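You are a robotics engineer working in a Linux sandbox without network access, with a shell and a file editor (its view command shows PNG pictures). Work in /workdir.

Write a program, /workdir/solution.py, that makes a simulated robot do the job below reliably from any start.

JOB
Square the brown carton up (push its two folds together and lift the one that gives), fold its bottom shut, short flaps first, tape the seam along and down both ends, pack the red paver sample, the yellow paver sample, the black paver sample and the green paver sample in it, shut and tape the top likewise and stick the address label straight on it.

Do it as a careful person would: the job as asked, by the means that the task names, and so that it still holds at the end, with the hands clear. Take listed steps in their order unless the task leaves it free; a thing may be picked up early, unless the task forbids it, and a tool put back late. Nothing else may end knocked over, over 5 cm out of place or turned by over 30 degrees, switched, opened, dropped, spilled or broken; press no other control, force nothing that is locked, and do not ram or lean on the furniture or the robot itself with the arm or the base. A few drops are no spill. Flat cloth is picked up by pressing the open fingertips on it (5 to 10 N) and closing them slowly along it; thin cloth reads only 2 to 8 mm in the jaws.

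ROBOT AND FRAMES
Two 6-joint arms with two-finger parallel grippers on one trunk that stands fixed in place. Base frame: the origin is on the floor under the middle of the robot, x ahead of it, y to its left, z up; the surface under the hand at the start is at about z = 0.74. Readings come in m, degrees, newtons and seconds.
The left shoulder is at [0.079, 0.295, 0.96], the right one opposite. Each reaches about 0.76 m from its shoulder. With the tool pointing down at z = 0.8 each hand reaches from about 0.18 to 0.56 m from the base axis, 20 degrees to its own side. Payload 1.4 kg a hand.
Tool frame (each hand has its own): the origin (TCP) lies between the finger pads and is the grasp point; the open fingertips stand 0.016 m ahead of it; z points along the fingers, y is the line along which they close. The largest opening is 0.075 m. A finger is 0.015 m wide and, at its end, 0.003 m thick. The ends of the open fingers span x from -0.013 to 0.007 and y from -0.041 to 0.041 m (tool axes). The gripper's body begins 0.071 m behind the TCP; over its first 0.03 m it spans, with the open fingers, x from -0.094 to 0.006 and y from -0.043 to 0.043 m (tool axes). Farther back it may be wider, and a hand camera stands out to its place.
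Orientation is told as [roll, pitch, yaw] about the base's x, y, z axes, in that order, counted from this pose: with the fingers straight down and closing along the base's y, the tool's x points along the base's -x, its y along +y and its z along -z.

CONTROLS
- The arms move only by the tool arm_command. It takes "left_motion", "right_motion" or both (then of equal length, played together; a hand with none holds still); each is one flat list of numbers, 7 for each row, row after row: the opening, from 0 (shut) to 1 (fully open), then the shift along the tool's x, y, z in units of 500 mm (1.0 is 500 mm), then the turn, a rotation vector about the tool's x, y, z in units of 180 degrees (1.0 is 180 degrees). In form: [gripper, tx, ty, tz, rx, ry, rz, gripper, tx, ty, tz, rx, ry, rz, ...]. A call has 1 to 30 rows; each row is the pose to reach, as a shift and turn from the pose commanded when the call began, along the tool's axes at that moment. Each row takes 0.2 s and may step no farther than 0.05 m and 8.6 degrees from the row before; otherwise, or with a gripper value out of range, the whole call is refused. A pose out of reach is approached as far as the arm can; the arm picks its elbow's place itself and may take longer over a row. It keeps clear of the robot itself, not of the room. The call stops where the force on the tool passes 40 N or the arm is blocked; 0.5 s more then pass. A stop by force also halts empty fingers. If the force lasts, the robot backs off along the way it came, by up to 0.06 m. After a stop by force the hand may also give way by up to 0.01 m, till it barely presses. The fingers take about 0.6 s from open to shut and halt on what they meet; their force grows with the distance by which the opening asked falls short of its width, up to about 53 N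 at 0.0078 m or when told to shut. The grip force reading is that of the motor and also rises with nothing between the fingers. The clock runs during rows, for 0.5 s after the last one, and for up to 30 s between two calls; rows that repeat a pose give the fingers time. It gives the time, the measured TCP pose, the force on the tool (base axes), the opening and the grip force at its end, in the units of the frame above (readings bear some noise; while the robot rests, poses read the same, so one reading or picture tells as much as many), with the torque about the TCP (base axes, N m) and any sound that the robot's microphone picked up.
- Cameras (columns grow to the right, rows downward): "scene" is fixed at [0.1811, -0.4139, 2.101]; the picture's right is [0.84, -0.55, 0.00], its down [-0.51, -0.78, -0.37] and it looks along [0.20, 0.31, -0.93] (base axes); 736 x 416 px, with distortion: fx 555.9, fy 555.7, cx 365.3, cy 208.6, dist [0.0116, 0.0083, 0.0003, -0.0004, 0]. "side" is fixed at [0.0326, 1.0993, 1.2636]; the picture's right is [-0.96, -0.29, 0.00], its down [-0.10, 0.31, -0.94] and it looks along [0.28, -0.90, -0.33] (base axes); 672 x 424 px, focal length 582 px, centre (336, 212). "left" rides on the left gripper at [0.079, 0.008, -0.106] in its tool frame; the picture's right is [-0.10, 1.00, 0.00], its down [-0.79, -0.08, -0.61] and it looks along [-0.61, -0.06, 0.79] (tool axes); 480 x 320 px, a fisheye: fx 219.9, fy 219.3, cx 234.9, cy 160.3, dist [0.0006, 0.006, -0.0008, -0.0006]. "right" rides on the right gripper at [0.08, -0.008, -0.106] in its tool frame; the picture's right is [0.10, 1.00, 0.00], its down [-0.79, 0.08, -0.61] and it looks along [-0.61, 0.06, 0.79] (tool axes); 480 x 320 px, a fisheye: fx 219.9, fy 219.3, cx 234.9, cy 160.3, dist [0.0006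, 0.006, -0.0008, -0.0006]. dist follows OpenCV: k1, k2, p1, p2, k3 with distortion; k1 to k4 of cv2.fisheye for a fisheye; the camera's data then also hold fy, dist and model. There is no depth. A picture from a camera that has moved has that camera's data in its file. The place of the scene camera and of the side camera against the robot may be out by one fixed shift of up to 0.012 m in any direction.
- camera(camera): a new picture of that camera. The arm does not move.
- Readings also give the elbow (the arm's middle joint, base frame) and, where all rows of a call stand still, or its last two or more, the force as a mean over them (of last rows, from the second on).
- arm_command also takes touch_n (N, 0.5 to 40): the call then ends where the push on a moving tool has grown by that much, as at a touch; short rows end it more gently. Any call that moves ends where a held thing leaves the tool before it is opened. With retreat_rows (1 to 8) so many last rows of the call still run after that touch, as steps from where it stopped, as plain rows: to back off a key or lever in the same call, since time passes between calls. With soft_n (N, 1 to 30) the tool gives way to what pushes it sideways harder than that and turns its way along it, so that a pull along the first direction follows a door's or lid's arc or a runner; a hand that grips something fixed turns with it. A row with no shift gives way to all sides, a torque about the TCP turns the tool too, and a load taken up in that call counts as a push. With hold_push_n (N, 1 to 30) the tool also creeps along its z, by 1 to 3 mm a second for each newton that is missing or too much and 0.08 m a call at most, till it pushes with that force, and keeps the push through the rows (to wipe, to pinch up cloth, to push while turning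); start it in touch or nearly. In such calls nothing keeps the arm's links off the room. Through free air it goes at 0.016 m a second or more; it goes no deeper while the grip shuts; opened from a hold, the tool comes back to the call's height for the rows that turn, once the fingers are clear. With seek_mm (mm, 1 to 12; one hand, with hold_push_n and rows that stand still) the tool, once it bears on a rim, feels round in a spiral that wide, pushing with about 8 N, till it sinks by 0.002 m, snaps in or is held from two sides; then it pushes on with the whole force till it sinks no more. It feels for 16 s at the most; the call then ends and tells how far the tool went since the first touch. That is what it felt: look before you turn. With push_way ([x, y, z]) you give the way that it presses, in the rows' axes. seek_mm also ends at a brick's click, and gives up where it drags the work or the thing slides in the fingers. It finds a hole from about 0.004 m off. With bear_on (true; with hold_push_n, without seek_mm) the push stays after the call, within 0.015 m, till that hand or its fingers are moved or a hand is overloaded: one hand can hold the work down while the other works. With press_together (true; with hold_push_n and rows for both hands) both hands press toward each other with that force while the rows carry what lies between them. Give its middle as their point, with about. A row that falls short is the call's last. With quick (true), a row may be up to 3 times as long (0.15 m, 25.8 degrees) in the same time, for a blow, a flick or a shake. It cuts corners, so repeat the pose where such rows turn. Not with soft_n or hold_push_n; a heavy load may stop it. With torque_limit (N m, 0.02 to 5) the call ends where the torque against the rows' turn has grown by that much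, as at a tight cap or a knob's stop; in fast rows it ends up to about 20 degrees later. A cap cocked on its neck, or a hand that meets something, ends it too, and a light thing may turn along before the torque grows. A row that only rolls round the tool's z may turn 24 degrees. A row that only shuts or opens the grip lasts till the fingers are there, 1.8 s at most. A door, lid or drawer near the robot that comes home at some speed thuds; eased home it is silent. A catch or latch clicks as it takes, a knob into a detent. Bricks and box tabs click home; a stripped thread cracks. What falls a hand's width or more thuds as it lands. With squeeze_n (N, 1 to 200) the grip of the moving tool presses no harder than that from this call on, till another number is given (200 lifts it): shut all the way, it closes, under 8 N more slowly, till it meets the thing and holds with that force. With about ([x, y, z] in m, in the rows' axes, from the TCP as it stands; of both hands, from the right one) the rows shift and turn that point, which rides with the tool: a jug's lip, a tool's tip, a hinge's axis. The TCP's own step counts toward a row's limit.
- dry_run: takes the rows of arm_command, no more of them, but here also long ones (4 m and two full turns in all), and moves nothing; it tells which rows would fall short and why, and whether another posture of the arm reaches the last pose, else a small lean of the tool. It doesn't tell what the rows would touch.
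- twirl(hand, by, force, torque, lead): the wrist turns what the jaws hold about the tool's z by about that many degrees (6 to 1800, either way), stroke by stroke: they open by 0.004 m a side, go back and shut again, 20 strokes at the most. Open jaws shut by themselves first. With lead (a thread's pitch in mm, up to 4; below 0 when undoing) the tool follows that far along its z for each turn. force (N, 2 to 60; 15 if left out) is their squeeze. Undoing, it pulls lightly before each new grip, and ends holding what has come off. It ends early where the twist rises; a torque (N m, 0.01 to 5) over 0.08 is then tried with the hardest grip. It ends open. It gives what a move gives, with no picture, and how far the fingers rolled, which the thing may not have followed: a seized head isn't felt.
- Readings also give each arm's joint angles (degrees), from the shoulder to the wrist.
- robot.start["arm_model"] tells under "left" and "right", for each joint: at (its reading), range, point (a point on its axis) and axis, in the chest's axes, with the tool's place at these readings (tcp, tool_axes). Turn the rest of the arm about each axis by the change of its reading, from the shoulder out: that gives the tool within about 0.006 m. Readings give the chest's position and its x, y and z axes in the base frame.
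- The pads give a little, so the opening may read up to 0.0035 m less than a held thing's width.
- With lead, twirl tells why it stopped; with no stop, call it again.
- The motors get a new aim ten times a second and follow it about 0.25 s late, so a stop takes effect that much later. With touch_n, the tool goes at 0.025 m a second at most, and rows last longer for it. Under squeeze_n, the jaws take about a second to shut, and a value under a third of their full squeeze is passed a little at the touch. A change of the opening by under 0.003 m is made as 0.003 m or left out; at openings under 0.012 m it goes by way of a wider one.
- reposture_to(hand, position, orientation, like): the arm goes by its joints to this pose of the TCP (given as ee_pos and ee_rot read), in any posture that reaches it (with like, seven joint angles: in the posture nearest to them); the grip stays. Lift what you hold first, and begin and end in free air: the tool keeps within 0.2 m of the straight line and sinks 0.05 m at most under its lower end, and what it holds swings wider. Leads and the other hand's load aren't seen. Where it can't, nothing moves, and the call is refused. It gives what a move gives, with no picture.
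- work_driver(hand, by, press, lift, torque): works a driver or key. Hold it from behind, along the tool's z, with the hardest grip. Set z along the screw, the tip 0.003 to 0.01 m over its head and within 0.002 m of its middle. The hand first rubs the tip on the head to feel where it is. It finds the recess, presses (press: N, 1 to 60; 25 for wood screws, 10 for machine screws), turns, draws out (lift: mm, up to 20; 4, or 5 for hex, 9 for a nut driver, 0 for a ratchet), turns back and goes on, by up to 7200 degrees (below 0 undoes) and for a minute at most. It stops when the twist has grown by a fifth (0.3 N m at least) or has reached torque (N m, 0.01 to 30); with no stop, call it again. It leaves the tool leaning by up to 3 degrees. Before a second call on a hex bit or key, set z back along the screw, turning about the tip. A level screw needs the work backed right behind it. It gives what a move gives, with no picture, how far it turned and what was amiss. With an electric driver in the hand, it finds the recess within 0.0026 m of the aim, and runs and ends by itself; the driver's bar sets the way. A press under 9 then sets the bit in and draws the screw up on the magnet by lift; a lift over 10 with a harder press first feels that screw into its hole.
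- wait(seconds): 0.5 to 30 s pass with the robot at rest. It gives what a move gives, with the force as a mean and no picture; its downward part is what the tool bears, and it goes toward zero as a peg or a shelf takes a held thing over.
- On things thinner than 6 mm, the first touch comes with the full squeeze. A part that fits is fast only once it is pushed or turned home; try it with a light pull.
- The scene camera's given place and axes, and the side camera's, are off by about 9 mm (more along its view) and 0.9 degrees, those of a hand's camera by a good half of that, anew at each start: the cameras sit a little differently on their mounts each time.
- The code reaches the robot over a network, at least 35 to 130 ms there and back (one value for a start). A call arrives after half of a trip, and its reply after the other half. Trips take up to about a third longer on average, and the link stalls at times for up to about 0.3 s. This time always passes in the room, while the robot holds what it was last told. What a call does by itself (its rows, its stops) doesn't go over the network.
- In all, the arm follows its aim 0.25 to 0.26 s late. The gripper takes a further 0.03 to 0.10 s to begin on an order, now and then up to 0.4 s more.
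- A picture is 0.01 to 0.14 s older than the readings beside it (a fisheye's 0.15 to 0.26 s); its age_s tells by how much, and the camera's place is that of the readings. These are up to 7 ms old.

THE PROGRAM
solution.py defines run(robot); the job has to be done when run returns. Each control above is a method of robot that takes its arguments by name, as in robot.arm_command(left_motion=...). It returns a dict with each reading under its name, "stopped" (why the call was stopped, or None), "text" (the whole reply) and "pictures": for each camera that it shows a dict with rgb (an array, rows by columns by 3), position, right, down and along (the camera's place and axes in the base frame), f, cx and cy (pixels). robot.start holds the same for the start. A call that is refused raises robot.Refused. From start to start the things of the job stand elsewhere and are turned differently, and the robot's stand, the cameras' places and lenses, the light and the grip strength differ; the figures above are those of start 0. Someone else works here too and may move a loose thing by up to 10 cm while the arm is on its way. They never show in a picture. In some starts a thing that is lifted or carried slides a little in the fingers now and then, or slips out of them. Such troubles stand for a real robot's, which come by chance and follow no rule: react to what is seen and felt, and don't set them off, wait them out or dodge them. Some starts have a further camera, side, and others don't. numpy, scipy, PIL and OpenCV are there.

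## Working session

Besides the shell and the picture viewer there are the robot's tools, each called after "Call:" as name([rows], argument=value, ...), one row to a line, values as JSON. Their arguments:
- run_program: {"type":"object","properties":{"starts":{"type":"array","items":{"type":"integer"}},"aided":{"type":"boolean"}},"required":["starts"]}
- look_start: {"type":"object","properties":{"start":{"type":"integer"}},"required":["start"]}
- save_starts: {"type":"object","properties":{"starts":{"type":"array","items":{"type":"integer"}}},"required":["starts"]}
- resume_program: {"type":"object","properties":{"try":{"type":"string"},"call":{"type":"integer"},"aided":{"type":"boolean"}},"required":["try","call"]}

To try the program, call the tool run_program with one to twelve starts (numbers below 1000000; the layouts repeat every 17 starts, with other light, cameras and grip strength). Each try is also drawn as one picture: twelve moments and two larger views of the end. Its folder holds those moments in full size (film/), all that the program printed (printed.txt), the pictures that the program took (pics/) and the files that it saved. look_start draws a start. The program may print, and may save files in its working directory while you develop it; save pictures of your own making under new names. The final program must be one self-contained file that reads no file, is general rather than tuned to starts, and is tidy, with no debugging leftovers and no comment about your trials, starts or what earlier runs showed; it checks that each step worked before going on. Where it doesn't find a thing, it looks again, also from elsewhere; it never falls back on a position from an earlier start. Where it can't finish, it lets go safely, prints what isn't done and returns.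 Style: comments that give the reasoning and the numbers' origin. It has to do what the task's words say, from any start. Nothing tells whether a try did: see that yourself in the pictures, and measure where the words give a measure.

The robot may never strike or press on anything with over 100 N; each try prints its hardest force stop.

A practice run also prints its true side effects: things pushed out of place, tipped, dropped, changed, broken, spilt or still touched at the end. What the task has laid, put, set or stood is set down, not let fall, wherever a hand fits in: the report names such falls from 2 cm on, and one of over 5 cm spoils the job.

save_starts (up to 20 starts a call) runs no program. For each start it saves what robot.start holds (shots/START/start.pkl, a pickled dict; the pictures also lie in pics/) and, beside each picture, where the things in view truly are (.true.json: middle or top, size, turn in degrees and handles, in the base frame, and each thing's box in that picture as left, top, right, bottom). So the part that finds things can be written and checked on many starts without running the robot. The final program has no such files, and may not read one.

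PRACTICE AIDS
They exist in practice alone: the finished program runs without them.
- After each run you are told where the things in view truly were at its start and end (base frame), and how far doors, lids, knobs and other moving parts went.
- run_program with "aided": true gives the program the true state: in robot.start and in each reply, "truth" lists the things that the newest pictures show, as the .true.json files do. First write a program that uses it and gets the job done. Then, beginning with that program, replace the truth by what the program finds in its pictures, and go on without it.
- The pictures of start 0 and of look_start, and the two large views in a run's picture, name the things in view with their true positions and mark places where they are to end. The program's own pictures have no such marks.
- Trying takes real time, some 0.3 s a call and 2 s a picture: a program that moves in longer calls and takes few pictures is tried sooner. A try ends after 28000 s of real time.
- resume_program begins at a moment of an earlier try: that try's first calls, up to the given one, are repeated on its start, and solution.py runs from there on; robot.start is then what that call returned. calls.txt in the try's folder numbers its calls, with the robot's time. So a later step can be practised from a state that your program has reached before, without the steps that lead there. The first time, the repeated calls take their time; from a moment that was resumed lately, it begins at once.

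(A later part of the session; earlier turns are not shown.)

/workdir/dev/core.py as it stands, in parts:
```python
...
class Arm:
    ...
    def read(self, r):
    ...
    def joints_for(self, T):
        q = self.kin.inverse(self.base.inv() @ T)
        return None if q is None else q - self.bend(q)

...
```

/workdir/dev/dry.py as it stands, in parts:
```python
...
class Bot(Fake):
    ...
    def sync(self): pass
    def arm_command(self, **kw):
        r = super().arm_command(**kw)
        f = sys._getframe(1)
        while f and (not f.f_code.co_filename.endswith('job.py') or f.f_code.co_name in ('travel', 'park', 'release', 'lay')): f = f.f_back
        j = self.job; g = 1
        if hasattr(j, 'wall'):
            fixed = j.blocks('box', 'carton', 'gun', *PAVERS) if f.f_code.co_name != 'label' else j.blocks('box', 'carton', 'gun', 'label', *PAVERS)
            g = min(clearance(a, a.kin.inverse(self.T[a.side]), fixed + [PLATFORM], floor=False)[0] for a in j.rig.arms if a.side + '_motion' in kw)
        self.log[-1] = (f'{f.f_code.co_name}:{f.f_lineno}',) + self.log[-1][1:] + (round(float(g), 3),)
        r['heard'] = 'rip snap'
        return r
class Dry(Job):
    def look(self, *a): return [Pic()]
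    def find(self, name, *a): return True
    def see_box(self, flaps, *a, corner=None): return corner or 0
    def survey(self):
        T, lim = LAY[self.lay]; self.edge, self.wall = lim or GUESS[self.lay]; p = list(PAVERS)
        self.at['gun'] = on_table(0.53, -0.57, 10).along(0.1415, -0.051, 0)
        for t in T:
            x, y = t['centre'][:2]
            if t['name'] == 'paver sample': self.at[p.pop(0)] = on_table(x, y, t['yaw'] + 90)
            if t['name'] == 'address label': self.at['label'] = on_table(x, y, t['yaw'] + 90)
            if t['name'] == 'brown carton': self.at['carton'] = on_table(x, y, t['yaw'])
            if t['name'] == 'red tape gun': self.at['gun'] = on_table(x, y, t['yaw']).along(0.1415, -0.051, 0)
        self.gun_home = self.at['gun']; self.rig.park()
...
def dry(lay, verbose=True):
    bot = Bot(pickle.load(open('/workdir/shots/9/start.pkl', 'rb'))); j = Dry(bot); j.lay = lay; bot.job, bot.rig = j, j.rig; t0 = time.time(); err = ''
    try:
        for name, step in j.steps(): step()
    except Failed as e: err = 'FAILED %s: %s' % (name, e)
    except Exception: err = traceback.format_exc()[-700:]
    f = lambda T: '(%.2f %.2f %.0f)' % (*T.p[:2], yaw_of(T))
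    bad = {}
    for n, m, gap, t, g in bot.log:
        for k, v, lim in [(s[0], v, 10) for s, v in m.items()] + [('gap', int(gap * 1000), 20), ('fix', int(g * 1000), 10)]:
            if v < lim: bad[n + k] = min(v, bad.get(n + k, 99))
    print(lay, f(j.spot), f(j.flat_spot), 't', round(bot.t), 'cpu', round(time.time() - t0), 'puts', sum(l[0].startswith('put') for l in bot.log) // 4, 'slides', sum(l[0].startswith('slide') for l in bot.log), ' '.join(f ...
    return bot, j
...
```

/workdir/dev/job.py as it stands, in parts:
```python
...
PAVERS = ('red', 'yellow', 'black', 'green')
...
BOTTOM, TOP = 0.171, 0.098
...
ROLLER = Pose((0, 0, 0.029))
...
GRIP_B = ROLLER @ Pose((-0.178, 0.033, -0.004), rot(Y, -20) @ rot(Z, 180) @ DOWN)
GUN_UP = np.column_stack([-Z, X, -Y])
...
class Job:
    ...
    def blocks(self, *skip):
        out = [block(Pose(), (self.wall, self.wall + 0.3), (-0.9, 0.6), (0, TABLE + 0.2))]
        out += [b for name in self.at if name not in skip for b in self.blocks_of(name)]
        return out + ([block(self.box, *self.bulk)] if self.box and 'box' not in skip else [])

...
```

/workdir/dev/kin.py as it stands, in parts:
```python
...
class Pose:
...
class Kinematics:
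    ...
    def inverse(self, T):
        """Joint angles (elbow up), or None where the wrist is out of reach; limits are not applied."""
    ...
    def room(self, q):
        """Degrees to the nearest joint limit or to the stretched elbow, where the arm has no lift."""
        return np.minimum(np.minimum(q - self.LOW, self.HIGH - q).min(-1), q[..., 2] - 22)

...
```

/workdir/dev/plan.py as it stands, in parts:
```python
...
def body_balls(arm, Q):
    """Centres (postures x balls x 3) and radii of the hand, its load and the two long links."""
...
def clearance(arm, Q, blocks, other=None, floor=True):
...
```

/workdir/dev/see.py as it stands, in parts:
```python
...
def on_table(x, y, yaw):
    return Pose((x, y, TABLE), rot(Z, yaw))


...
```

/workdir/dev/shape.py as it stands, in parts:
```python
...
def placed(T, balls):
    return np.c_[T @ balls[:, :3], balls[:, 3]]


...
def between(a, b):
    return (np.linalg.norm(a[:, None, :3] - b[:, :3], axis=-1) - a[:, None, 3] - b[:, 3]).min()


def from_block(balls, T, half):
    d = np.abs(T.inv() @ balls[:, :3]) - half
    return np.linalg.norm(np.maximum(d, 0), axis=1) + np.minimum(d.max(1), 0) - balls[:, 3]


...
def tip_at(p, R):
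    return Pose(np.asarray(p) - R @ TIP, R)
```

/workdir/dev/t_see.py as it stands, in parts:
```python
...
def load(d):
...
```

```bash
cd /workdir/dev; sed -i 's/    for n, m, gap, t, g in bot.log:/    for n, m, gap, t, g in [l for l in bot.log if len(l) == 5]:/' dry.py; python dry.py 9 0 3
```

```text
Traceback (most recent call last):
  File "/workdir/dev/dry.py", line 64, in <module>
    for lay in map(int, sys.argv[1:]): dry(lay)
                                       ~~~^^^^^
  File "/workdir/dev/dry.py", line 61, in dry
    print(lay, f(j.spot), f(j.flat_spot), 't', round(bot.t), 'cpu', round(time.time() - t0), 'puts', sum(l[0].startswith('put') for l in bot.log) // 4, 'slides', sum(l[0].startswith('slide') for l in bot.log), ' '.join(f'{k}={v}' for k, v in bad.items()), err, flush=True)
                 ^^^^^^
AttributeError: 'Dry' object has no attribute 'spot'
```

```bash
cd /workdir/dev; sed -i "s/        j = self.job; g = 1/        j = self.job; g = 1; f = f or sys._getframe(0)/" dry.py; python dry.py 9 0 3
```

```text
9 (0.41 -0.08 -52) (0.45 -0.13 -80) t 139 cpu 4 puts 1 slides 4 fold_long_flaps:479fix=-1 FAILED fold the bottom shut: the left short flap does not go down
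0 (0.41 -0.08 -52) (0.45 -0.17 -80) t 178 cpu 8 puts 3 slides 9 put:262fix=6 fold_long_flaps:479fix=-1 FAILED fold the bottom shut: the left short flap does not go down
3 (0.41 -0.08 -52) (0.45 -0.19 -80) t 73 cpu 8 puts 3 slides 4 put:262fix=5 slide_carton:370l=4 FAILED square the carton up: the left hand cannot reach (0.5499 -0.1207 0.7539 | -42.0 0.0 17.0)
```

```bash
cd /workdir/dev; python - <<'E'
s=open('dry.py').read()
a=s.index("    def arm_command(self, **kw):"); b=s.index("class Dry(Job)")
s=s[:a]+'''    def arm_command(self, **kw):
        self.rig = None; r = super().arm_command(**kw); r['heard'] = 'rip snap'; return r
def watch(j, bot):
    rig, move = j.rig, j.rig.move; bot.seen = []
    def spy(paths, **kw):
        r = move(paths, **kw)
        f = sys._getframe(1)
        while f and (not f.f_code.co_filename.endswith('job.py') or f.f_code.co_name in ('travel', 'park', 'release', 'lay')): f = f.f_back
        if f and hasattr(j, 'wall'):
            fixed = j.blocks('box', 'carton', 'gun', *PAVERS, *['label'] * (f.f_code.co_name == 'label')) + [PLATFORM]
            n = max(map(len, paths.values())); idx = sorted({*range(0, n, 2), n - 1})
            Q = {a: np.array([a.joints_for(paths[a][min(i, len(paths[a]) - 1)] if a in paths else a.goal) for i in idx]) for a in rig.arms}
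            B = [body_balls(a, Q[a]) for a in rig.arms]
            gap = min(between(*[np.c_[C[i], r] for C, r in B]) for i in range(len(idx)))
            bot.seen.append((f'{f.f_code.co_name}:{f.f_lineno}', {a.side: int(a.kin.room(Q[a]).min()) for a in paths}, gap, bot.t, min(clearance(a, Q[a], fixed, floor=False).min() for a in paths)))
        for a in rig.arms: a.q = a.joints_for(a.goal)
        return r
    rig.move = spy
'''+s[b:]
s=s.replace("t0 = time.time(); err = ''","t0 = time.time(); err = ''; watch(j, bot)").replace("[l for l in bot.log if len(l) == 5]","bot.seen").replace("for l in bot.log)","for l in bot.seen)")
open('dry.py','w').write(s)
E
python dry.py 9 0 & python dry.py 4 7; wait
```

```text
4 (0.41 -0.08 -52) (0.45 -0.13 -80) t 629 cpu 22 puts 5 slides 4 fold_long_flaps:485r=6 tape:555gap=-6 tape:557gap=-3 tape:559gap=5 put:262fix=-1 tape:550l=2 tape:553fix=2 tape:555fix=1 label:635l=8 
9 (0.41 -0.08 -52) (0.45 -0.13 -80) t 620 cpu 24 puts 4 slides 4 fold_long_flaps:485r=6 tape:555gap=-6 tape:557gap=-3 tape:559gap=5 take:233fix=4 tape:550l=2 tape:553fix=2 tape:555fix=1 
7 (0.41 -0.08 -52) (0.45 -0.13 -80) t 650 cpu 24 puts 6 slides 4 put:262fix=-1 fold_long_flaps:485r=6 tape:555gap=-6 tape:557gap=-3 tape:559gap=5 take:227fix=5 take:231fix=5 take:233fix=5 take:236fix=5 take:240fix=5 tape:550l=2 tape:553fix=2 tape:555fix=1 label:635l=8 
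0 (0.41 -0.08 -52) (0.45 -0.17 -80) t 648 cpu 23 puts 5 slides 8 put:262fix=-1 fold_long_flaps:485r=6 tape:555gap=-6 tape:557gap=-3 tape:559gap=5 take:240fix=-15 pack:607fix=2 tape:550l=2 tape:553fix=2 tape:555fix=1 label:635l=8 
```

```bash
cd /workdir/dev; cat > s5.py <<'E'
from dry import *
rig=Rig(Bot(pickle.load(open('/workdir/shots/9/start.pkl','rb')))); L,R=rig.arms; L.opening=0; R.opening=0.3
grip=ROLLER.inv()@GRIP_B; R.carried=placed(grip.inv(),GUN_BALLS); H=BOTTOM
path=((0.02,0.013,15),(-0.03,0.013,27),(-0.07,0.013,35),(-0.1,0.013,42),(-0.132,0.012,47),(-0.122,-0.04,48),(-0.17,-0.035,46),(-0.225,-0.03,46))
for c,yaw in (((0.41,-0.08),-42),((0.41,-0.08),-47),((0.41,-0.08),-52),((0.44,-0.08),-47),((0.39,-0.13),-47)):
    B=on_table(*c,yaw)
    Q=np.array([R.joints_for(B@Pose((x,0,H+z),rot(Y,-l)@GUN_UP)@grip) for x,z,l in path]); C,r=body_balls(R,Q)
    RB=np.concatenate([np.c_[k,r] for k in C]); out=[]
    for x in (-0.1,-0.07,-0.04):
      for y in (0.055,0.066):
        for az in range(-90,1,15):
          for dip in (20,30,40,50,60):
            for roll in (-110,-90,-60,-30,0,30,60,90,110):
                T=B@tip_at((x,y,H+0.005),aim(az,dip,roll)); q=L.kin.inverse(T)
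                if q is None or L.kin.room(q)<8: continue
                c2,r2=body_balls(L,q); b=np.c_[c2[0],r2]
                own=from_block(b[r2>0.0065],B@Pose((0,0,H/2)),vec(0.115,0.08,H/2+0.002)).min()
                if own<0.002: continue
                n=T.R.T@-Z
                out.append((round(between(b,RB),3),int(L.kin.room(q)),x,y,az,dip,roll,round(own,3),round(n[0],2)))
    print(c,yaw,R.kin.room(Q).round()); [print('  ',*o) for o in sorted([o for o in out if o[-1]>-0.1 and o[1]>14])[::-1][:4]]
E
python s5.py
```

```text
(0.41, -0.08) -42 [59. 53. 52. 47. 38. 38. 34. 28.]
   0.035 19 -0.04 0.066 -60 20 -30 0.02 0.81
   0.035 19 -0.04 0.066 -60 20 -60 0.021 0.47
   0.035 18 -0.04 0.066 -60 20 -90 0.019 0.0
   0.034 33 -0.04 0.066 -60 40 -90 0.025 0.0
(0.41, -0.08) -47 [59. 55. 53. 42. 34. 35. 31. 26.]
   0.021 18 -0.04 0.066 -60 20 -90 0.019 0.0
   0.021 18 -0.07 0.066 -60 20 -90 0.019 0.0
   0.02 36 -0.1 0.066 -30 20 0 0.021 0.94
   0.02 18 -0.1 0.066 -60 20 -90 0.02 0.0
(0.41, -0.08) -52 [59. 58. 48. 38. 31. 31. 28. 24.]
   0.005 47 -0.1 0.066 -15 30 -30 0.024 0.75
   0.003 32 -0.1 0.055 -30 20 0 0.018 0.94
   0.003 30 -0.1 0.066 -30 20 0 0.021 0.94
   0.002 40 -0.1 0.055 -30 30 0 0.021 0.87
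(0.44, -0.08) -47 [63. 58. 58. 47. 39. 39. 35. 30.]
   0.019 42 -0.1 0.066 -30 30 0 0.024 0.87
   0.019 34 -0.1 0.066 -30 20 0 0.021 0.94
   0.019 17 -0.04 0.066 -60 20 -90 0.019 0.0
   0.016 42 -0.1 0.055 -30 30 -30 0.02 0.75
(0.39, -0.13) -47 [53. 47. 47. 41. 32. 32. 28. 23.]
   0.035 28 -0.04 0.066 -45 20 -90 0.013 0.0
   0.035 20 -0.04 0.066 -60 20 0 0.018 0.94
   0.035 20 -0.04 0.066 -60 20 -30 0.02 0.81
   0.035 20 -0.07 0.066 -60 20 30 0.018 0.81
```

```bash
cd /workdir/dev; cat > s5.py <<'E'
from dry import *
rig=Rig(Bot(pickle.load(open('/workdir/shots/9/start.pkl','rb')))); L,R=rig.arms; L.opening=0; R.opening=0.3
grip=ROLLER.inv()@GRIP_B; R.carried=placed(grip.inv(),GUN_BALLS); H=BOTTOM
path=((0.02,0.013,15),(-0.03,0.013,27),(-0.07,0.013,35),(-0.1,0.013,42),(-0.132,0.012,47),(-0.122,-0.04,48),(-0.17,-0.035,46),(-0.215,-0.03,40))
cases=[]
for c,yaw in (((0.41,-0.08),-41),((0.41,-0.08),-48),((0.44,-0.07),-45),((0.39,-0.13),-45)):
    B=on_table(*c,yaw)
    Q=np.array([R.joints_for(B@Pose((x,0,H+z),rot(Y,-l)@GUN_UP)@grip) for x,z,l in path]); C,r=body_balls(R,Q)
    cases.append((B,[np.c_[k,r] for k in C]))
out=[]
for x in (-0.09,-0.05,0.0):
  for y in (0.064,):
    for az in range(-75,1,10):
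      for dip in (20,28,36,44):
        for roll in (-110,-90,-60,-30,0,30):
            g=[];m=[]
            for B,RB in cases:
                T=B@tip_at((x,y,H+0.005),aim(az,dip,roll)); q=L.kin.inverse(T)
                if q is None or L.kin.room(q)<10: break
                c2,r2=body_balls(L,q); b=np.c_[c2[0],r2]; g.append([between(b,k) for k in RB]); m.append(L.kin.room(q))
            else:
                n=(B.R.T@T.R).T@-Z
                if n[0]>-0.1: out.append((round(np.min(g),3),int(min(m)),x,az,dip,roll,round(n[0],2),(np.min(g,0)*1000).round()))
for o in sorted(out,key=lambda o:-o[0])[:14]: print(*o)
E
python s5.py
```

```text
0.027 23 -0.09 -45 20 0 0.94 [105.  61.  36.  32.  38.  45.  46.  27.]
0.027 36 -0.09 -35 28 -30 0.76 [105.  60.  35.  32.  32.  45.  43.  27.]
0.026 29 -0.09 -35 20 -30 0.81 [105.  61.  35.  32.  38.  45.  39.  26.]
0.026 43 -0.09 -35 36 -30 0.7 [105.  60.  35.  31.  28.  43.  40.  26.]
0.025 12 -0.09 -65 28 -90 0.0 [104.  60.  35.  33.  48.  41.  26.  25.]
0.025 23 -0.09 -45 20 30 0.81 [104.  61.  36.  33.  29.  27.  28.  25.]
0.025 30 -0.09 -45 28 0 0.88 [105.  61.  36.  32.  34.  36.  42.  25.]
0.025 28 -0.09 -35 20 -60 0.47 [105.  60.  35.  32.  42.  46.  45.  25.]
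0.025 35 -0.09 -35 28 -60 0.44 [105.  60.  35.  32.  38.  46.  37.  25.]
0.022 18 -0.09 -55 20 -90 0.0 [105.  60.  36.  33.  47.  50.  27.  22.]
0.022 38 -0.09 -45 36 0 0.81 [104.  53.  29.  24.  23.  27.  39.  22.]
0.022 42 -0.09 -35 36 -60 0.4 [104.  60.  34.  32.  34.  43.  28.  22.]
0.021 10 -0.09 -65 20 -30 0.81 [104.  61.  36.  33.  43.  43.  22.  21.]
0.021 22 -0.09 -45 20 -30 0.81 [105.  61.  35.  32.  42.  48.  41.  21.]
```

```bash
cd /workdir; ls; wc -l dev/*.py; cat dev/kin.py dev/cam.py
```

```text
dev
pics
runs
shots
solution.py
start0
v
    11 dev/an_base.py
    23 dev/an_c.py
    13 dev/an_cal2.py
    30 dev/an_col.py
    12 dev/an_f.py
    10 dev/an_flap.py
    36 dev/an_g.py
    20 dev/an_gun.py
    47 dev/an_j.py
    43 dev/an_k.py
    16 dev/an_kp.py
    32 dev/an_lay.py
    12 dev/an_lay2.py
    30 dev/an_m.py
     7 dev/an_m2.py
    11 dev/an_o.py
    10 dev/an_ortho.py
    23 dev/an_p.py
    15 dev/an_r.py
    13 dev/an_tab.py
    16 dev/an_tape.py
    10 dev/an_tape2.py
    22 dev/an_turn.py
    17 dev/an_turn2.py
    20 dev/an_turn3.py
    25 dev/an_x.py
    32 dev/calib.py
     3 dev/calposes.py
    81 dev/cam.py
   331 dev/core.py
    88 dev/dbg.py
    44 dev/design.py
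    71 dev/dry.py
    47 dev/fake.py
    32 dev/flaps.py
   680 dev/job.py
   153 dev/kin.py
    86 dev/lib0.py
    20 dev/mont.py
    83 dev/plan.py
   111 dev/reg.py
    28 dev/s2.py
    18 dev/s3.py
     9 dev/s4.py
    24 dev/s5.py
    33 dev/search.py
   181 dev/see.py
    50 dev/shape.py
    29 dev/t_see.py
    48 dev/t_top.py
    32 dev/x_stand.py
    29 dev/xh.py
  2867 total
import numpy as np
from scipy.spatial.transform import Rotation as Rot

X, Y, Z = np.eye(3)
DOWN = np.diag([-1.0, 1.0, -1.0])   # tool axes at roll = pitch = yaw = 0


def vec(*a):
    return np.array(a, float)


def unit(v):
    return np.asarray(v, float) / np.linalg.norm(v)


def rot(axis, deg):
    x, y, z = unit(axis)
    K = np.array([[0, -z, y], [z, 0, -x], [-y, x, 0]])
    a = np.radians(deg)
    return np.eye(3) + np.sin(a) * K + (1 - np.cos(a)) * K @ K


def spin(i, deg):
    """Turns about the i-th axis, for any number of angles."""
    a, j, k = np.radians(deg), (i + 1) % 3, (i + 2) % 3
    R = np.zeros(np.shape(a) + (3, 3))
    R[..., i, i], R[..., j, j], R[..., k, k], R[..., k, j], R[..., j, k] = 1, np.cos(a), np.cos(a), np.sin(a), -np.sin(a)
    return R


def rotvec(R):
    return Rot.from_matrix(R).as_rotvec()


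def from_rotvec(w):
    return Rot.from_rotvec(w).as_matrix()


def rpy_to_R(rpy):
    return Rot.from_euler('xyz', rpy, degrees=True).as_matrix() @ DOWN


def R_to_rpy(R):
    return Rot.from_matrix(R @ DOWN).as_euler('xyz', degrees=True)


def wrap(deg, period=360.0):
    return (deg + period / 2) % period - period / 2


class Pose:
    def __init__(self, p=(0, 0, 0), R=np.eye(3)):
        self.p, self.R = np.array(p, float), np.array(R, float)

    def __matmul__(self, o):
        if isinstance(o, Pose):
            return Pose(self.p + self.R @ o.p, self.R @ o.R)
        return np.asarray(o, float) @ self.R.T + self.p

    def inv(self):
        return Pose(-self.R.T @ self.p, self.R.T)

    def shifted(self, *d):
        return Pose(self.p + np.ravel(d), self.R)

    def along(self, *d):
        return Pose(self.p + self.R @ np.ravel(d), self.R)

    def turned(self, axis, deg, about=None):
        R = rot(axis, deg)
        c = self.p if about is None else np.asarray(about, float)
        return Pose(c + R @ (self.p - c), R @ self.R)

    def toward(self, o, t):
        return Pose(self.p + t * (o.p - self.p), from_rotvec(t * rotvec(o.R @ self.R.T)) @ self.R)

    def gap(self, o):
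        return np.linalg.norm(o.p - self.p), np.degrees(np.linalg.norm(rotvec(o.R @ self.R.T)))

    def __repr__(self):
        return '(%.4f %.4f %.4f | %.1f %.1f %.1f)' % (*self.p, *R_to_rpy(self.R))


class Kinematics:
    """Closed-form model of one arm; the lengths are those of robot.start['arm_model']."""
    SHOULDER, UPPER, FORE, FORE_UP, WRIST, HAND, HAND_X = 0.02, 0.264, 0.245, 0.06, 0.074, 0.1663, 0.044
    LOW = vec(-148, -88, 2, -88, 2, -118)
    HIGH = vec(173, 118, 175, 88, 178, 118)

    def __init__(self, side):
        self.s = -1.0 if side == 'left' else 1.0    # the left arm's readings are mirrored
        self.base = vec(0.06, -0.3 * self.s, 0.96)

    def chain(self, q):
        """For any number of postures: the tool's place and axes, and a point and the axis of every joint."""
        s, q = self.s, np.moveaxis(np.asarray(q, float), -1, 0)
        R1 = spin(2, s * q[0])
        R2 = R1 @ spin(1, q[1])
        R3 = R2 @ spin(1, q[2] - 90)
        R4 = R3 @ spin(1, q[3])
        R5 = R4 @ spin(2, -s * (q[4] - 90))
        R6 = R5 @ spin(0, s * q[5]) @ spin(1, 90.0)
        p2 = self.base + R1[..., 0] * self.SHOULDER
        p3 = p2 + R2[..., 2] * self.UPPER
        p4 = p3 + R3 @ vec(self.FORE, 0, self.FORE_UP)
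        p5 = p4 + R4[..., 0] * self.WRIST
        points = np.stack([self.base + 0 * p2, p2, p3, p4, p5, p5], -2)
        axes = np.stack([s * R1[..., 2], R1[..., 1], R1[..., 1], R1[..., 1], -s * R4[..., 2], s * R5[..., 0]], -2)
        return p5 + R6 @ vec(self.HAND_X, 0, self.HAND), R6, points, axes

    def frames(self, q):
        p, R, points, axes = self.chain(q)
        return Pose(p, R), points, axes

    def forward(self, q):
        return self.frames(q)[0]

    def jacobian(self, q):
        tool, points, axes = self.frames(q)
        return np.vstack([np.cross(axes, tool.p - points).T, axes.T])

    def inverse(self, T):
        """Joint angles (elbow up), or None where the wrist is out of reach; limits are not applied."""
        s = self.s
        w = T @ vec(-self.HAND_X, 0, -self.HAND) - self.base
        a1 = np.degrees(np.arctan2(w[1], w[0]))
        R1 = rot(Z, a1)
        z = R1.T @ T.R[:, 2]
        a5 = np.degrees(np.arcsin(np.clip(z[1], -1, 1)))
        pitch = np.degrees(np.arctan2(-z[2], z[0]))
        pitch = wrap(pitch - 45) + 45
        R5 = R1 @ rot(Y, pitch) @ rot(Z, a5)
        y = R5.T @ T.R[:, 1]
        a6 = np.degrees(np.arctan2(y[2], y[1]))
        r = np.hypot(w[0], w[1]) - self.SHOULDER - self.WRIST * np.cos(np.radians(pitch))
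        h = w[2] + self.WRIST * np.sin(np.radians(pitch))
        fore = np.hypot(self.FORE, self.FORE_UP)
        d = np.hypot(r, h)
        c = (d * d - self.UPPER ** 2 - fore ** 2) / (2 * self.UPPER * fore)
        if abs(c) > 1:
            return None
        bend = np.arccos(c)
        q2 = np.degrees(np.arctan2(r, h) - np.arctan2(fore * np.sin(bend), self.UPPER + fore * c))
        q3 = np.degrees(bend + np.arctan2(self.FORE_UP, self.FORE))
        return vec(s * a1, q2, q3, pitch + 90 - q2 - q3, 90 - s * a5, s * a6)

    def room(self, q):
        """Degrees to the nearest joint limit or to the stretched elbow, where the arm has no lift."""
        return np.minimum(np.minimum(q - self.LOW, self.HIGH - q).min(-1), q[..., 2] - 22)

    def margin(self, T):
        q = self.inverse(T)
        return -99.0 if q is None else self.room(q)
import cv2
from kin import *

TABLE = 0.74


class Picture:
    """A picture with its lens and its pose (x right, y down, z along the view)."""

    def __init__(self, d):
        self.rgb = np.asarray(d['rgb'])
        self.f = vec(d['f'], d.get('fy', d['f']))
        self.c = vec(d['cx'], d['cy'])
        self.fisheye = d.get('model') == 'fisheye'
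        self.dist = np.asarray(d.get('dist', np.zeros(5)), float)
        axes = Rot.from_matrix(np.column_stack([d['right'], d['down'], d['along']])).as_matrix()
        self.pose = Pose(d['position'], axes)
        self.size = self.rgb.shape[1::-1]

    def lens(self, P):
        """Pixels of points given in the camera's own frame."""
        x, y, z = P[..., 0], P[..., 1], P[..., 2]
        k = self.dist
        if self.fisheye:
            r = np.hypot(x, y) + 1e-12
            a = np.arctan2(r, z)
            a2 = a * a
            s = a * (1 + a2 * (k[0] + a2 * (k[1] + a2 * (k[2] + a2 * k[3])))) / r
            u, v = x * s, y * s
        else:
            z = np.maximum(z, 1e-3)
            x, y = x / z, y / z
            r2 = np.minimum(x * x + y * y, 1.5)
            s = 1 + r2 * (k[0] + r2 * (k[1] + r2 * k[4]))
            u = x * s + 2 * k[2] * x * y + k[3] * (r2 + 2 * x * x)
            v = y * s + k[2] * (r2 + 2 * y * y) + 2 * k[3] * x * y
        return np.stack([u, v], -1) * self.f + self.c

    def project(self, P, pose=None):
        pose = pose or self.pose
        return self.lens((np.asarray(P, float) - pose.p) @ pose.R)

    def local_rays(self, uv):
        uv = np.asarray(uv, float)
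        want = (uv - self.c) / self.f
        n = want.copy()
        for _ in range(5):
            if self.fisheye:
                a = np.linalg.norm(n, axis=-1, keepdims=True) + 1e-12
                d = np.concatenate([n * np.sin(a) / a, np.cos(a)], -1)
            else:
                d = np.concatenate([n, np.ones_like(n[..., :1])], -1)
            n = n + want - (self.lens(d) - self.c) / self.f
        return d / np.linalg.norm(d, axis=-1, keepdims=True)

    def on_level(self, uv, z, pose=None):
        pose = pose or self.pose
        d = self.local_rays(uv) @ pose.R.T
        return pose.p + d * ((z - pose.p[2]) / d[..., 2])[..., None]

    def sample(self, image, P, pose=None):
        uv = self.project(P, pose).astype(np.float32)
        return cv2.remap(image, uv[..., 0], uv[..., 1], cv2.INTER_LINEAR)


class Grid:
    """A map of the table: rows run along base x, columns along base y."""

    def __init__(self, step=0.002, x=(0.15, 0.90), y=(-0.80, 0.55)):
        self.step, self.origin = step, vec(x[0], y[0])
        self.xy = np.stack(np.meshgrid(np.arange(*x, step), np.arange(*y, step), indexing='ij'), -1)

    def points(self, z):
        return np.concatenate([self.xy, np.full(self.xy.shape[:2] + (1,), z)], -1)

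    def world(self, rc, z):
        xy = self.origin + np.asarray(rc, float) * self.step
        return np.concatenate([xy, np.full(xy.shape[:-1] + (1,), z)], -1)

    def cell(self, P):
        return (np.asarray(P)[..., :2] - self.origin) / self.step
```

```bash
cd /workdir; cat dev/core.py
```

```text
import re
from reg import *

PARK = vec(-75, 5, 90, 70, 90, 0)
SURVEY = {'left': [[-45, 12, 124, 49, 53, 52], [1, 39, 83, 58, 50, 63], [9, -11, 144, 18, 77, 111], [38, 5, 118, 35, 115, 50], [27, 22, 91, 52, 109, 26], [19, 42, 51, 81, 119, 41], [26, 12, 130, -9, 110, -83], [13, 34, 70, 73, 65, -105], [4, 44, 67, 78, 55, -88]],
          'right': [[-47, 17, 116, 41, 49, 42], [0, 7, 128, 36, 51, 86], [36, 19, 78, 82, 117, 49], [24, 25, 73, 62, 104, 33], [12, 33, 63, 71, 59, -37], [41, 0, 136, 21, 124, -109], [20, 0, 141, -2, 95, -107], [0, 35, 70, 71, 60, -112], [-20, 34, 81, 80, 75, -102]]}
FLEX = vec(0, 0.05, 0.05, 0.27, 0.1, 0.1)
PLAY = vec(0.16, 0.07, 0.07, 0.07, 0.07, 0.07)
DRAG = vec(0.35, 0.7, 0.8, 1.4, 1.2, 1.3)
STIFF = vec(80, 80, 80, 10, 10, 10)
MARKS = np.array([[3.5, -40.1, 15.1], [3.5, 40.1, 15.1], [3.3, -62.3, -70.8], [4.0, 63.4, -63.2]]) / 1000


class Failed(Exception):
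    pass


def weight_torque(kin, q, masses):
    T, P, A = kin.frames(q)
    tau = np.zeros(6)
    for j, m, c in masses(T, P):
        d = c - P[:j + 1]
        tau[:j + 1] += 9.81 * m * (A[:j + 1, 1] * d[:, 0] - A[:j + 1, 0] * d[:, 1])
    return tau


def link_masses(T, P):
    return ((1, 1.2, (P[1] + P[2]) / 2), (2, 0.9, (P[2] + P[3]) / 2), (3, 0.45, (P[3] + P[4]) / 2),
            (4, 0.4, P[4]), (5, 0.7, T @ vec(-0.044, 0, -0.09)))


def pushing(T, force, point):
    T = Pose(T.p, T.R)
    T.bears = (-np.asarray(force, float), point)
    return T


def steps(a, b, v=0.2, w=35, least=1):
    d, ang = a.gap(b)
    fa, fb = getattr(a, 'bears', None), getattr(b, 'bears', None)
    point = (fb or fa or (0, 0 * Z))[1]
    fa, fb = (f[0] if f else 0 * Z for f in (fa, fb))
    n = max(int(max(d / (v * 0.2), ang / (w * 0.2), np.linalg.norm(fb - fa) / 3)) + 1, least)
    return [pushing(a.toward(b, t), -fa - t * (fb - fa), point) for t in np.arange(1, n + 1) / n]


def through(start, poses, v=0.2, w=35):
    out = []
    for T in poses:
        out += steps(out[-1] if out else start, T, v, w)
    return out


class Arm:
    def __init__(self, side, reading):
        self.side, self.kin = side, Kinematics(side)
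        self.offset, self.base, self.mount = np.zeros(6), Pose(), None
        self.opening = 1.0
        self.load, self.carried = (0.0, 0 * Z), np.zeros((0, 4))
        self.bias, self.lead = np.zeros(6), np.zeros(6)
        self.read(reading)
        self.cmd, self.first = self.motor, self.q
        self.goal = self.at

    def read(self, r):
        s = self.side
        if s + '_ee_pos' in r:
            self.motor = Pose(r[s + '_ee_pos'], rpy_to_R(r[s + '_ee_rot']))
            q = self.kin.inverse(self.motor)
            rough = np.array(r[s + '_joint angles'])[[0, 1, 3, 4, 5, 6]]
            self.q = rough if q is None or np.abs(q - rough).max() > 0.3 else (q + rough) / 2
            self.force, self.torque = np.array(r[s + '_ft_force']), np.array(r[s + '_ft_torque'])
            self.width, self.squeeze = r[s + '_grip_width'], r[s + '_grasp_force']

    def load_torque(self, q, push=None):
        T, P, A = self.kin.frames(q)
        tau = np.zeros(6)
        for force, point in ((-9.81 * self.load[0] * Z, self.load[1]), push or (0 * Z, 0 * Z)):
            tau += (np.cross(T @ point - P, force) * A).sum(1)
        return tau

    def bend(self, q):
        return self.offset + FLEX * (weight_torque(self.kin, q, link_masses) + self.load_torque(q))

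    def pose_of(self, q):
        return self.base @ self.kin.forward(q + self.bend(q))

    @property
    def at(self):
        return self.pose_of(self.q)

    def joints_for(self, T):
        q = self.kin.inverse(self.base.inv() @ T)
        return None if q is None else q - self.bend(q)

    def margin(self, T):
        q = self.kin.inverse(self.base.inv() @ T)
        if q is None:
            return -99.0
        q = q - self.offset
        return min((q - self.kin.LOW).min(), (self.kin.HIGH - q).min(), q[2] - 22)

    def line(self, *poses, v=0.2, w=35):
        return through(self.goal, poses, v, w)

    def swing(self, T, v=0.2, w=35, start=None):
        q0, q1 = self.joints_for(start or self.goal), self.joints_for(T)
        if q1 is None:
            raise Failed('the %s hand cannot reach %s' % (self.side, T))
        P = [self.pose_of(q0 + (q1 - q0) * t) for t in np.linspace(0, 1, 9)]
        d, ang = np.max([a.gap(b) for a, b in zip(P, P[1:])], 0) * 8
        n = int(max(d / (v * 0.2), ang / (w * 0.2))) + 1
        return [self.pose_of(q0 + (q1 - q0) * (i + 1) / n) for i in range(n)]

    def motor_rows(self, path, rest):
        """Poses to command so that the hand truly follows the path."""
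        last = self.joints_for(self.goal)
        rows = []
        for T in path + [path[-1]] * rest:
            q = self.joints_for(T)
            if q is None:
                raise Failed('the %s hand cannot reach %s' % (self.side, T))
            if last is not None:
                self.lead = np.clip(self.lead + 3 * (q - last), -DRAG, DRAG)
            if rest and len(rows) == len(path) + rest - 1:
                self.lead = np.zeros(6)
            last = q
            q = q + self.lead + self.bias - np.degrees(self.load_torque(q, getattr(T, 'bears', None)) / STIFF)
            q = np.clip(q, np.maximum(self.kin.LOW + 0.3, [-999, -999, 17, -999, -999, -999]), self.kin.HIGH - 0.3)
            rows.append(self.kin.forward(q))
        return rows


class Rig:
    def __init__(self, robot):
        self.robot = robot
        self.left, self.right = Arm('left', robot.start), Arm('right', robot.start)
        self.arms = (self.left, self.right)
        self.scene_pose = None
        self.heard = ''

    def call(self, name, **kw):
        r = getattr(self.robot, name)(**kw)
        self.heard += str(r.get('heard') or '')
        for a in self.arms:
            a.read(r)
        return r

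    def send(self, rows, **kw):
        """Play motor poses, 30 rows a call; the reason if the robot stopped them."""
        while True:
            fine = {a: [a.cmd] for a in rows}
            for row in zip(*rows.values()):
                d, ang = np.max([p[-1].gap(T) for p, T in zip(fine.values(), row)], 0)
                k = int(max(d / 0.048, ang / 8.3)) + 1
                for p, T in zip(fine.values(), row):
                    p += [p[-1].toward(T, j / k) for j in range(1, k + 1)]
            total = len(p) - 1
            size = -(-total // -(-total // 30))
            motion = {}
            for a, p in fine.items():
                D = [a.cmd.inv() @ T for T in p[1:size + 1]]
                motion[a.side + '_motion'] = [float(x) for T in D for x in (a.opening, *(T.p / 0.5), *(rotvec(T.R) / np.pi))]
            stop = self.call('arm_command', **motion, **kw)['stopped']
            if not stop:
                for a, p in fine.items():
                    a.cmd = p[size]
                if size == total:
                    return None
                rows = {a: p[size + 1:] for a, p in fine.items()}
                continue
            # Any stop sets the commands of both hands to where the hands are.
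            row = re.search(r'row (\d+)', stop)
            row = min(int(row.group(1)), size) if row else size
            idle = {a: a.cmd for a in self.arms if a not in rows}
            for a in self.arms:
                a.cmd = a.motor
            if 'left the tool' in stop:     # a flap leaves the fingers often; grips are checked by their width
                rows = {a: p[row:] for a, p in fine.items()}
                rows.update({a: [T] * (total + 1 - row) for a, T in idle.items()})
                continue
            for a, p in fine.items():
                if "row's line" in stop:
                    line = [S.toward(T, t) for S, T in zip(p, p[1:row + 1]) for t in np.linspace(0, 1, 11)]
                    a.cmd = min(line, key=lambda T: np.linalg.norm(T.p - a.motor.p))
                a.goal, a.lead = a.at, np.zeros(6)
            for a, T in idle.items():
                if "row's line" in stop and T.gap(a.cmd)[0] > 0.008:
                    self.send({a: [T] * 2})
                else:
                    a.goal = a.at
            return stop

    def move(self, paths, rest=2, **kw):
        n = max(len(p) for p in paths.values())
        stop = self.send({a: a.motor_rows(list(p) + [p[-1]] * (n - len(p)), rest) for a, p in paths.items()}, **kw)
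        if not stop:
            for a, p in paths.items():
                a.goal = p[-1]
        return stop

    def go(self, arm, *poses, v=0.2, w=35, **kw):
        return self.move({arm: arm.line(*poses, v=v, w=w)}, **kw)

    def both(self, *pairs, v=0.2, w=35, **kw):
        """Both hands pass their poses, given as (left, right), at the same moments."""
        paths = {a: [a.goal] for a in self.arms}
        for pair in pairs:
            n = max(len(steps(p[-1], T, v, w)) for p, T in zip(paths.values(), pair))
            for p, T in zip(paths.values(), pair):
                p += steps(p[-1], T, v, w, n)
        return self.move({a: p[1:] for a, p in paths.items()}, **kw)

    def jump(self, arm, T, **kw):
        return self.move({arm: arm.swing(T)}, **kw)

    def grip(self, arm, opening, rows=3, **kw):
        arm.opening = opening
        return self.move({arm: [arm.goal] * rows}, rest=0, **kw)

    def trim(self, *arms, tol=0.0015, tries=2):
        """Take out what friction and load left between the goal and the hand (free air only)."""
        for _ in range(tries):
            off = [a for a in arms if a.at.gap(a.goal)[0] > tol or a.at.gap(a.goal)[1] > 1.0]
            if not off:
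                return
            for a in off:
                e = a.joints_for(a.goal) - a.q
                a.lead = np.clip(4 * e, -DRAG, DRAG)
                a.bias += e - np.clip(e, -DRAG, DRAG)
            self.move({a: [a.goal] * 2 for a in off})

    def resync(self, arm):
        T = arm.kin.forward(arm.joints_for(arm.goal) - np.degrees(arm.load_torque(arm.q) / STIFF))
        self.call('reposture_to', hand=arm.side, position=[float(x) for x in T.p], orientation=[float(x) for x in R_to_rpy(T.R)])
        arm.cmd, arm.bias, arm.lead = T, np.zeros(6), np.zeros(6)

    def look(self, camera):
        p = Picture(self.call('camera', camera=camera)['pictures'][camera])
        for a in self.arms:
            if a.side == camera:
                p.q, p.lag = a.q, np.tanh((a.q - a.kin.inverse(a.cmd)) / 0.3)
                if a.mount is None:
                    a.mount = a.motor.inv() @ p.pose
                p.pose = a.pose_of(a.q + PLAY * p.lag) @ a.mount
        if camera == 'scene' and self.scene_pose:
            p.pose = self.scene_pose
        return p

    def park(self, *arms):
        self.move({a: a.swing(a.pose_of(PARK)) for a in arms or self.arms})


def finger_marks(pictures):
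    """Pixels of the two fingertips and the fingers' two outer corners; the hand stays put in its own pictures."""
    g = np.percentile(np.array([p.rgb.max(-1) for p in pictures], np.float32), 85, axis=0)
    g = cv2.resize(g.astype(np.float32), None, fx=4, fy=4, interpolation=cv2.INTER_CUBIC)
    dark, light = np.median(g[1080:1200, 760:1160]), np.median(g[200:400, 500:1400])
    n, lab = cv2.connectedComponents((g < 0.55 * dark + 0.45 * light).astype(np.uint8))
    hand = lab == np.bincount(lab[1080:1200, 760:1160].ravel(), minlength=n)[1:].argmax() + 1
    v, u = np.nonzero(hand[:1100])
    marks = []
    for side, dv, du in ((-1, 1, 0), (1, 1, 0), (-1, 0, 1), (1, 0, 1)):
        half = (u - 940) * side > 0
        s = (-dv * v + du * side * u)[half]
        top = s > s.max() - 4
        marks.append((u[half][top].mean(), v[half][top].mean()))
    return (np.array(marks) + 0.5) / 4 - 0.5


def level_hit(T, rays, z=TABLE):
    d = rays @ T.R.T
    return (T.p + d * ((z - T.p[2]) / d[:, 2])[:, None])[:, :2]


def calibrate(rig, scene, shots):
    """Fit the scene camera's pose and each arm's joint zeros, base and camera mount to the pictures."""
    grid = Grid()
    ref = texture(scene, grid)[0]
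    given = scene.pose
    mounts = {a: a.mount for a in rig.arms}
    marks = {a: shots[a][0].local_rays(finger_marks(shots[a])) for a in rig.arms}
    spread = np.r_[[0.009] * 3, [0.012] * 3, np.tile(np.r_[0.008, 0.015, 0.015, [0.04] * 3, [0.006] * 3, [0.008] * 3, 0.012, 0.012, 0.006, 0.004, 0.006], 2)]

    def apply(z):
        x = z * spread
        for a, y in zip(rig.arms, (x[6:23], x[23:])):
            a.offset, a.mount = np.degrees(y[:6]), nudged(mounts[a], y[6:12])
            a.base = Pose().turned(X, np.degrees(y[15]), a.kin.base).turned(Y, np.degrees(y[16]) - 0.5, a.kin.base).shifted(y[12:15])
            # The hand's axes are read degrees off, its place only millimetres: so the likeliest base undoes the joints' shift.
            a.base = a.base.shifted(a.kin.forward(a.first).p - a.kin.forward(a.first + a.offset).p)
        return nudged(given, x[:6])

    def camera_pose(a, p):
        return a.pose_of(p.q + PLAY * p.lag) @ a.mount

    def misses(z):
        S = apply(z)
        return [level_hit(camera_pose(a, p), rays) - level_hit(S, seen) for a, p, rays, seen in pairs]

    def residual(z):
        out = [m.ravel() / 0.006 for m in misses(z)]
        for a in rig.arms:
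            d = a.mount.inv() @ (MARKS if a is rig.right else MARKS[[1, 0, 3, 2]] * [1, -1, 1])
            out.append((d / np.linalg.norm(d, axis=1)[:, None] - marks[a]).ravel() / 0.002)
        return np.concatenate(out + [z])

    z = np.zeros(len(spread))
    for final in (False, True):
        scene.pose = apply(z)
        ref = texture(scene, grid)[0]
        pairs = []
        for a in rig.arms:
            for p in shots[a]:
                found = locate(p, ref, grid, camera_pose(a, p), final)
                if found and len(found[1]) >= 20:
                    pick = np.random.default_rng(0).permutation(len(found[1]))[:60]
                    pairs.append((a, p, p.local_rays(found[1][pick]), scene.local_rays(scene.project(found[2][pick]))))
        for _ in range(3):
            z = least_squares(residual, z, max_nfev=4, loss='soft_l1', f_scale=2.0).x
            rms = np.array([np.sqrt((m ** 2).mean()) for m in misses(z)])
            if rms.max() < 0.003:
                break
            pairs.pop(rms.argmax())
    rig.scene_pose = scene.pose = apply(z)
    for a in rig.arms:
        a.goal = a.pose_of(a.kin.inverse(a.cmd))
        for p in shots[a]:
            p.pose = camera_pose(a, p)
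    return min(sum(p[0] is a for p in pairs) for a in rig.arms)
```

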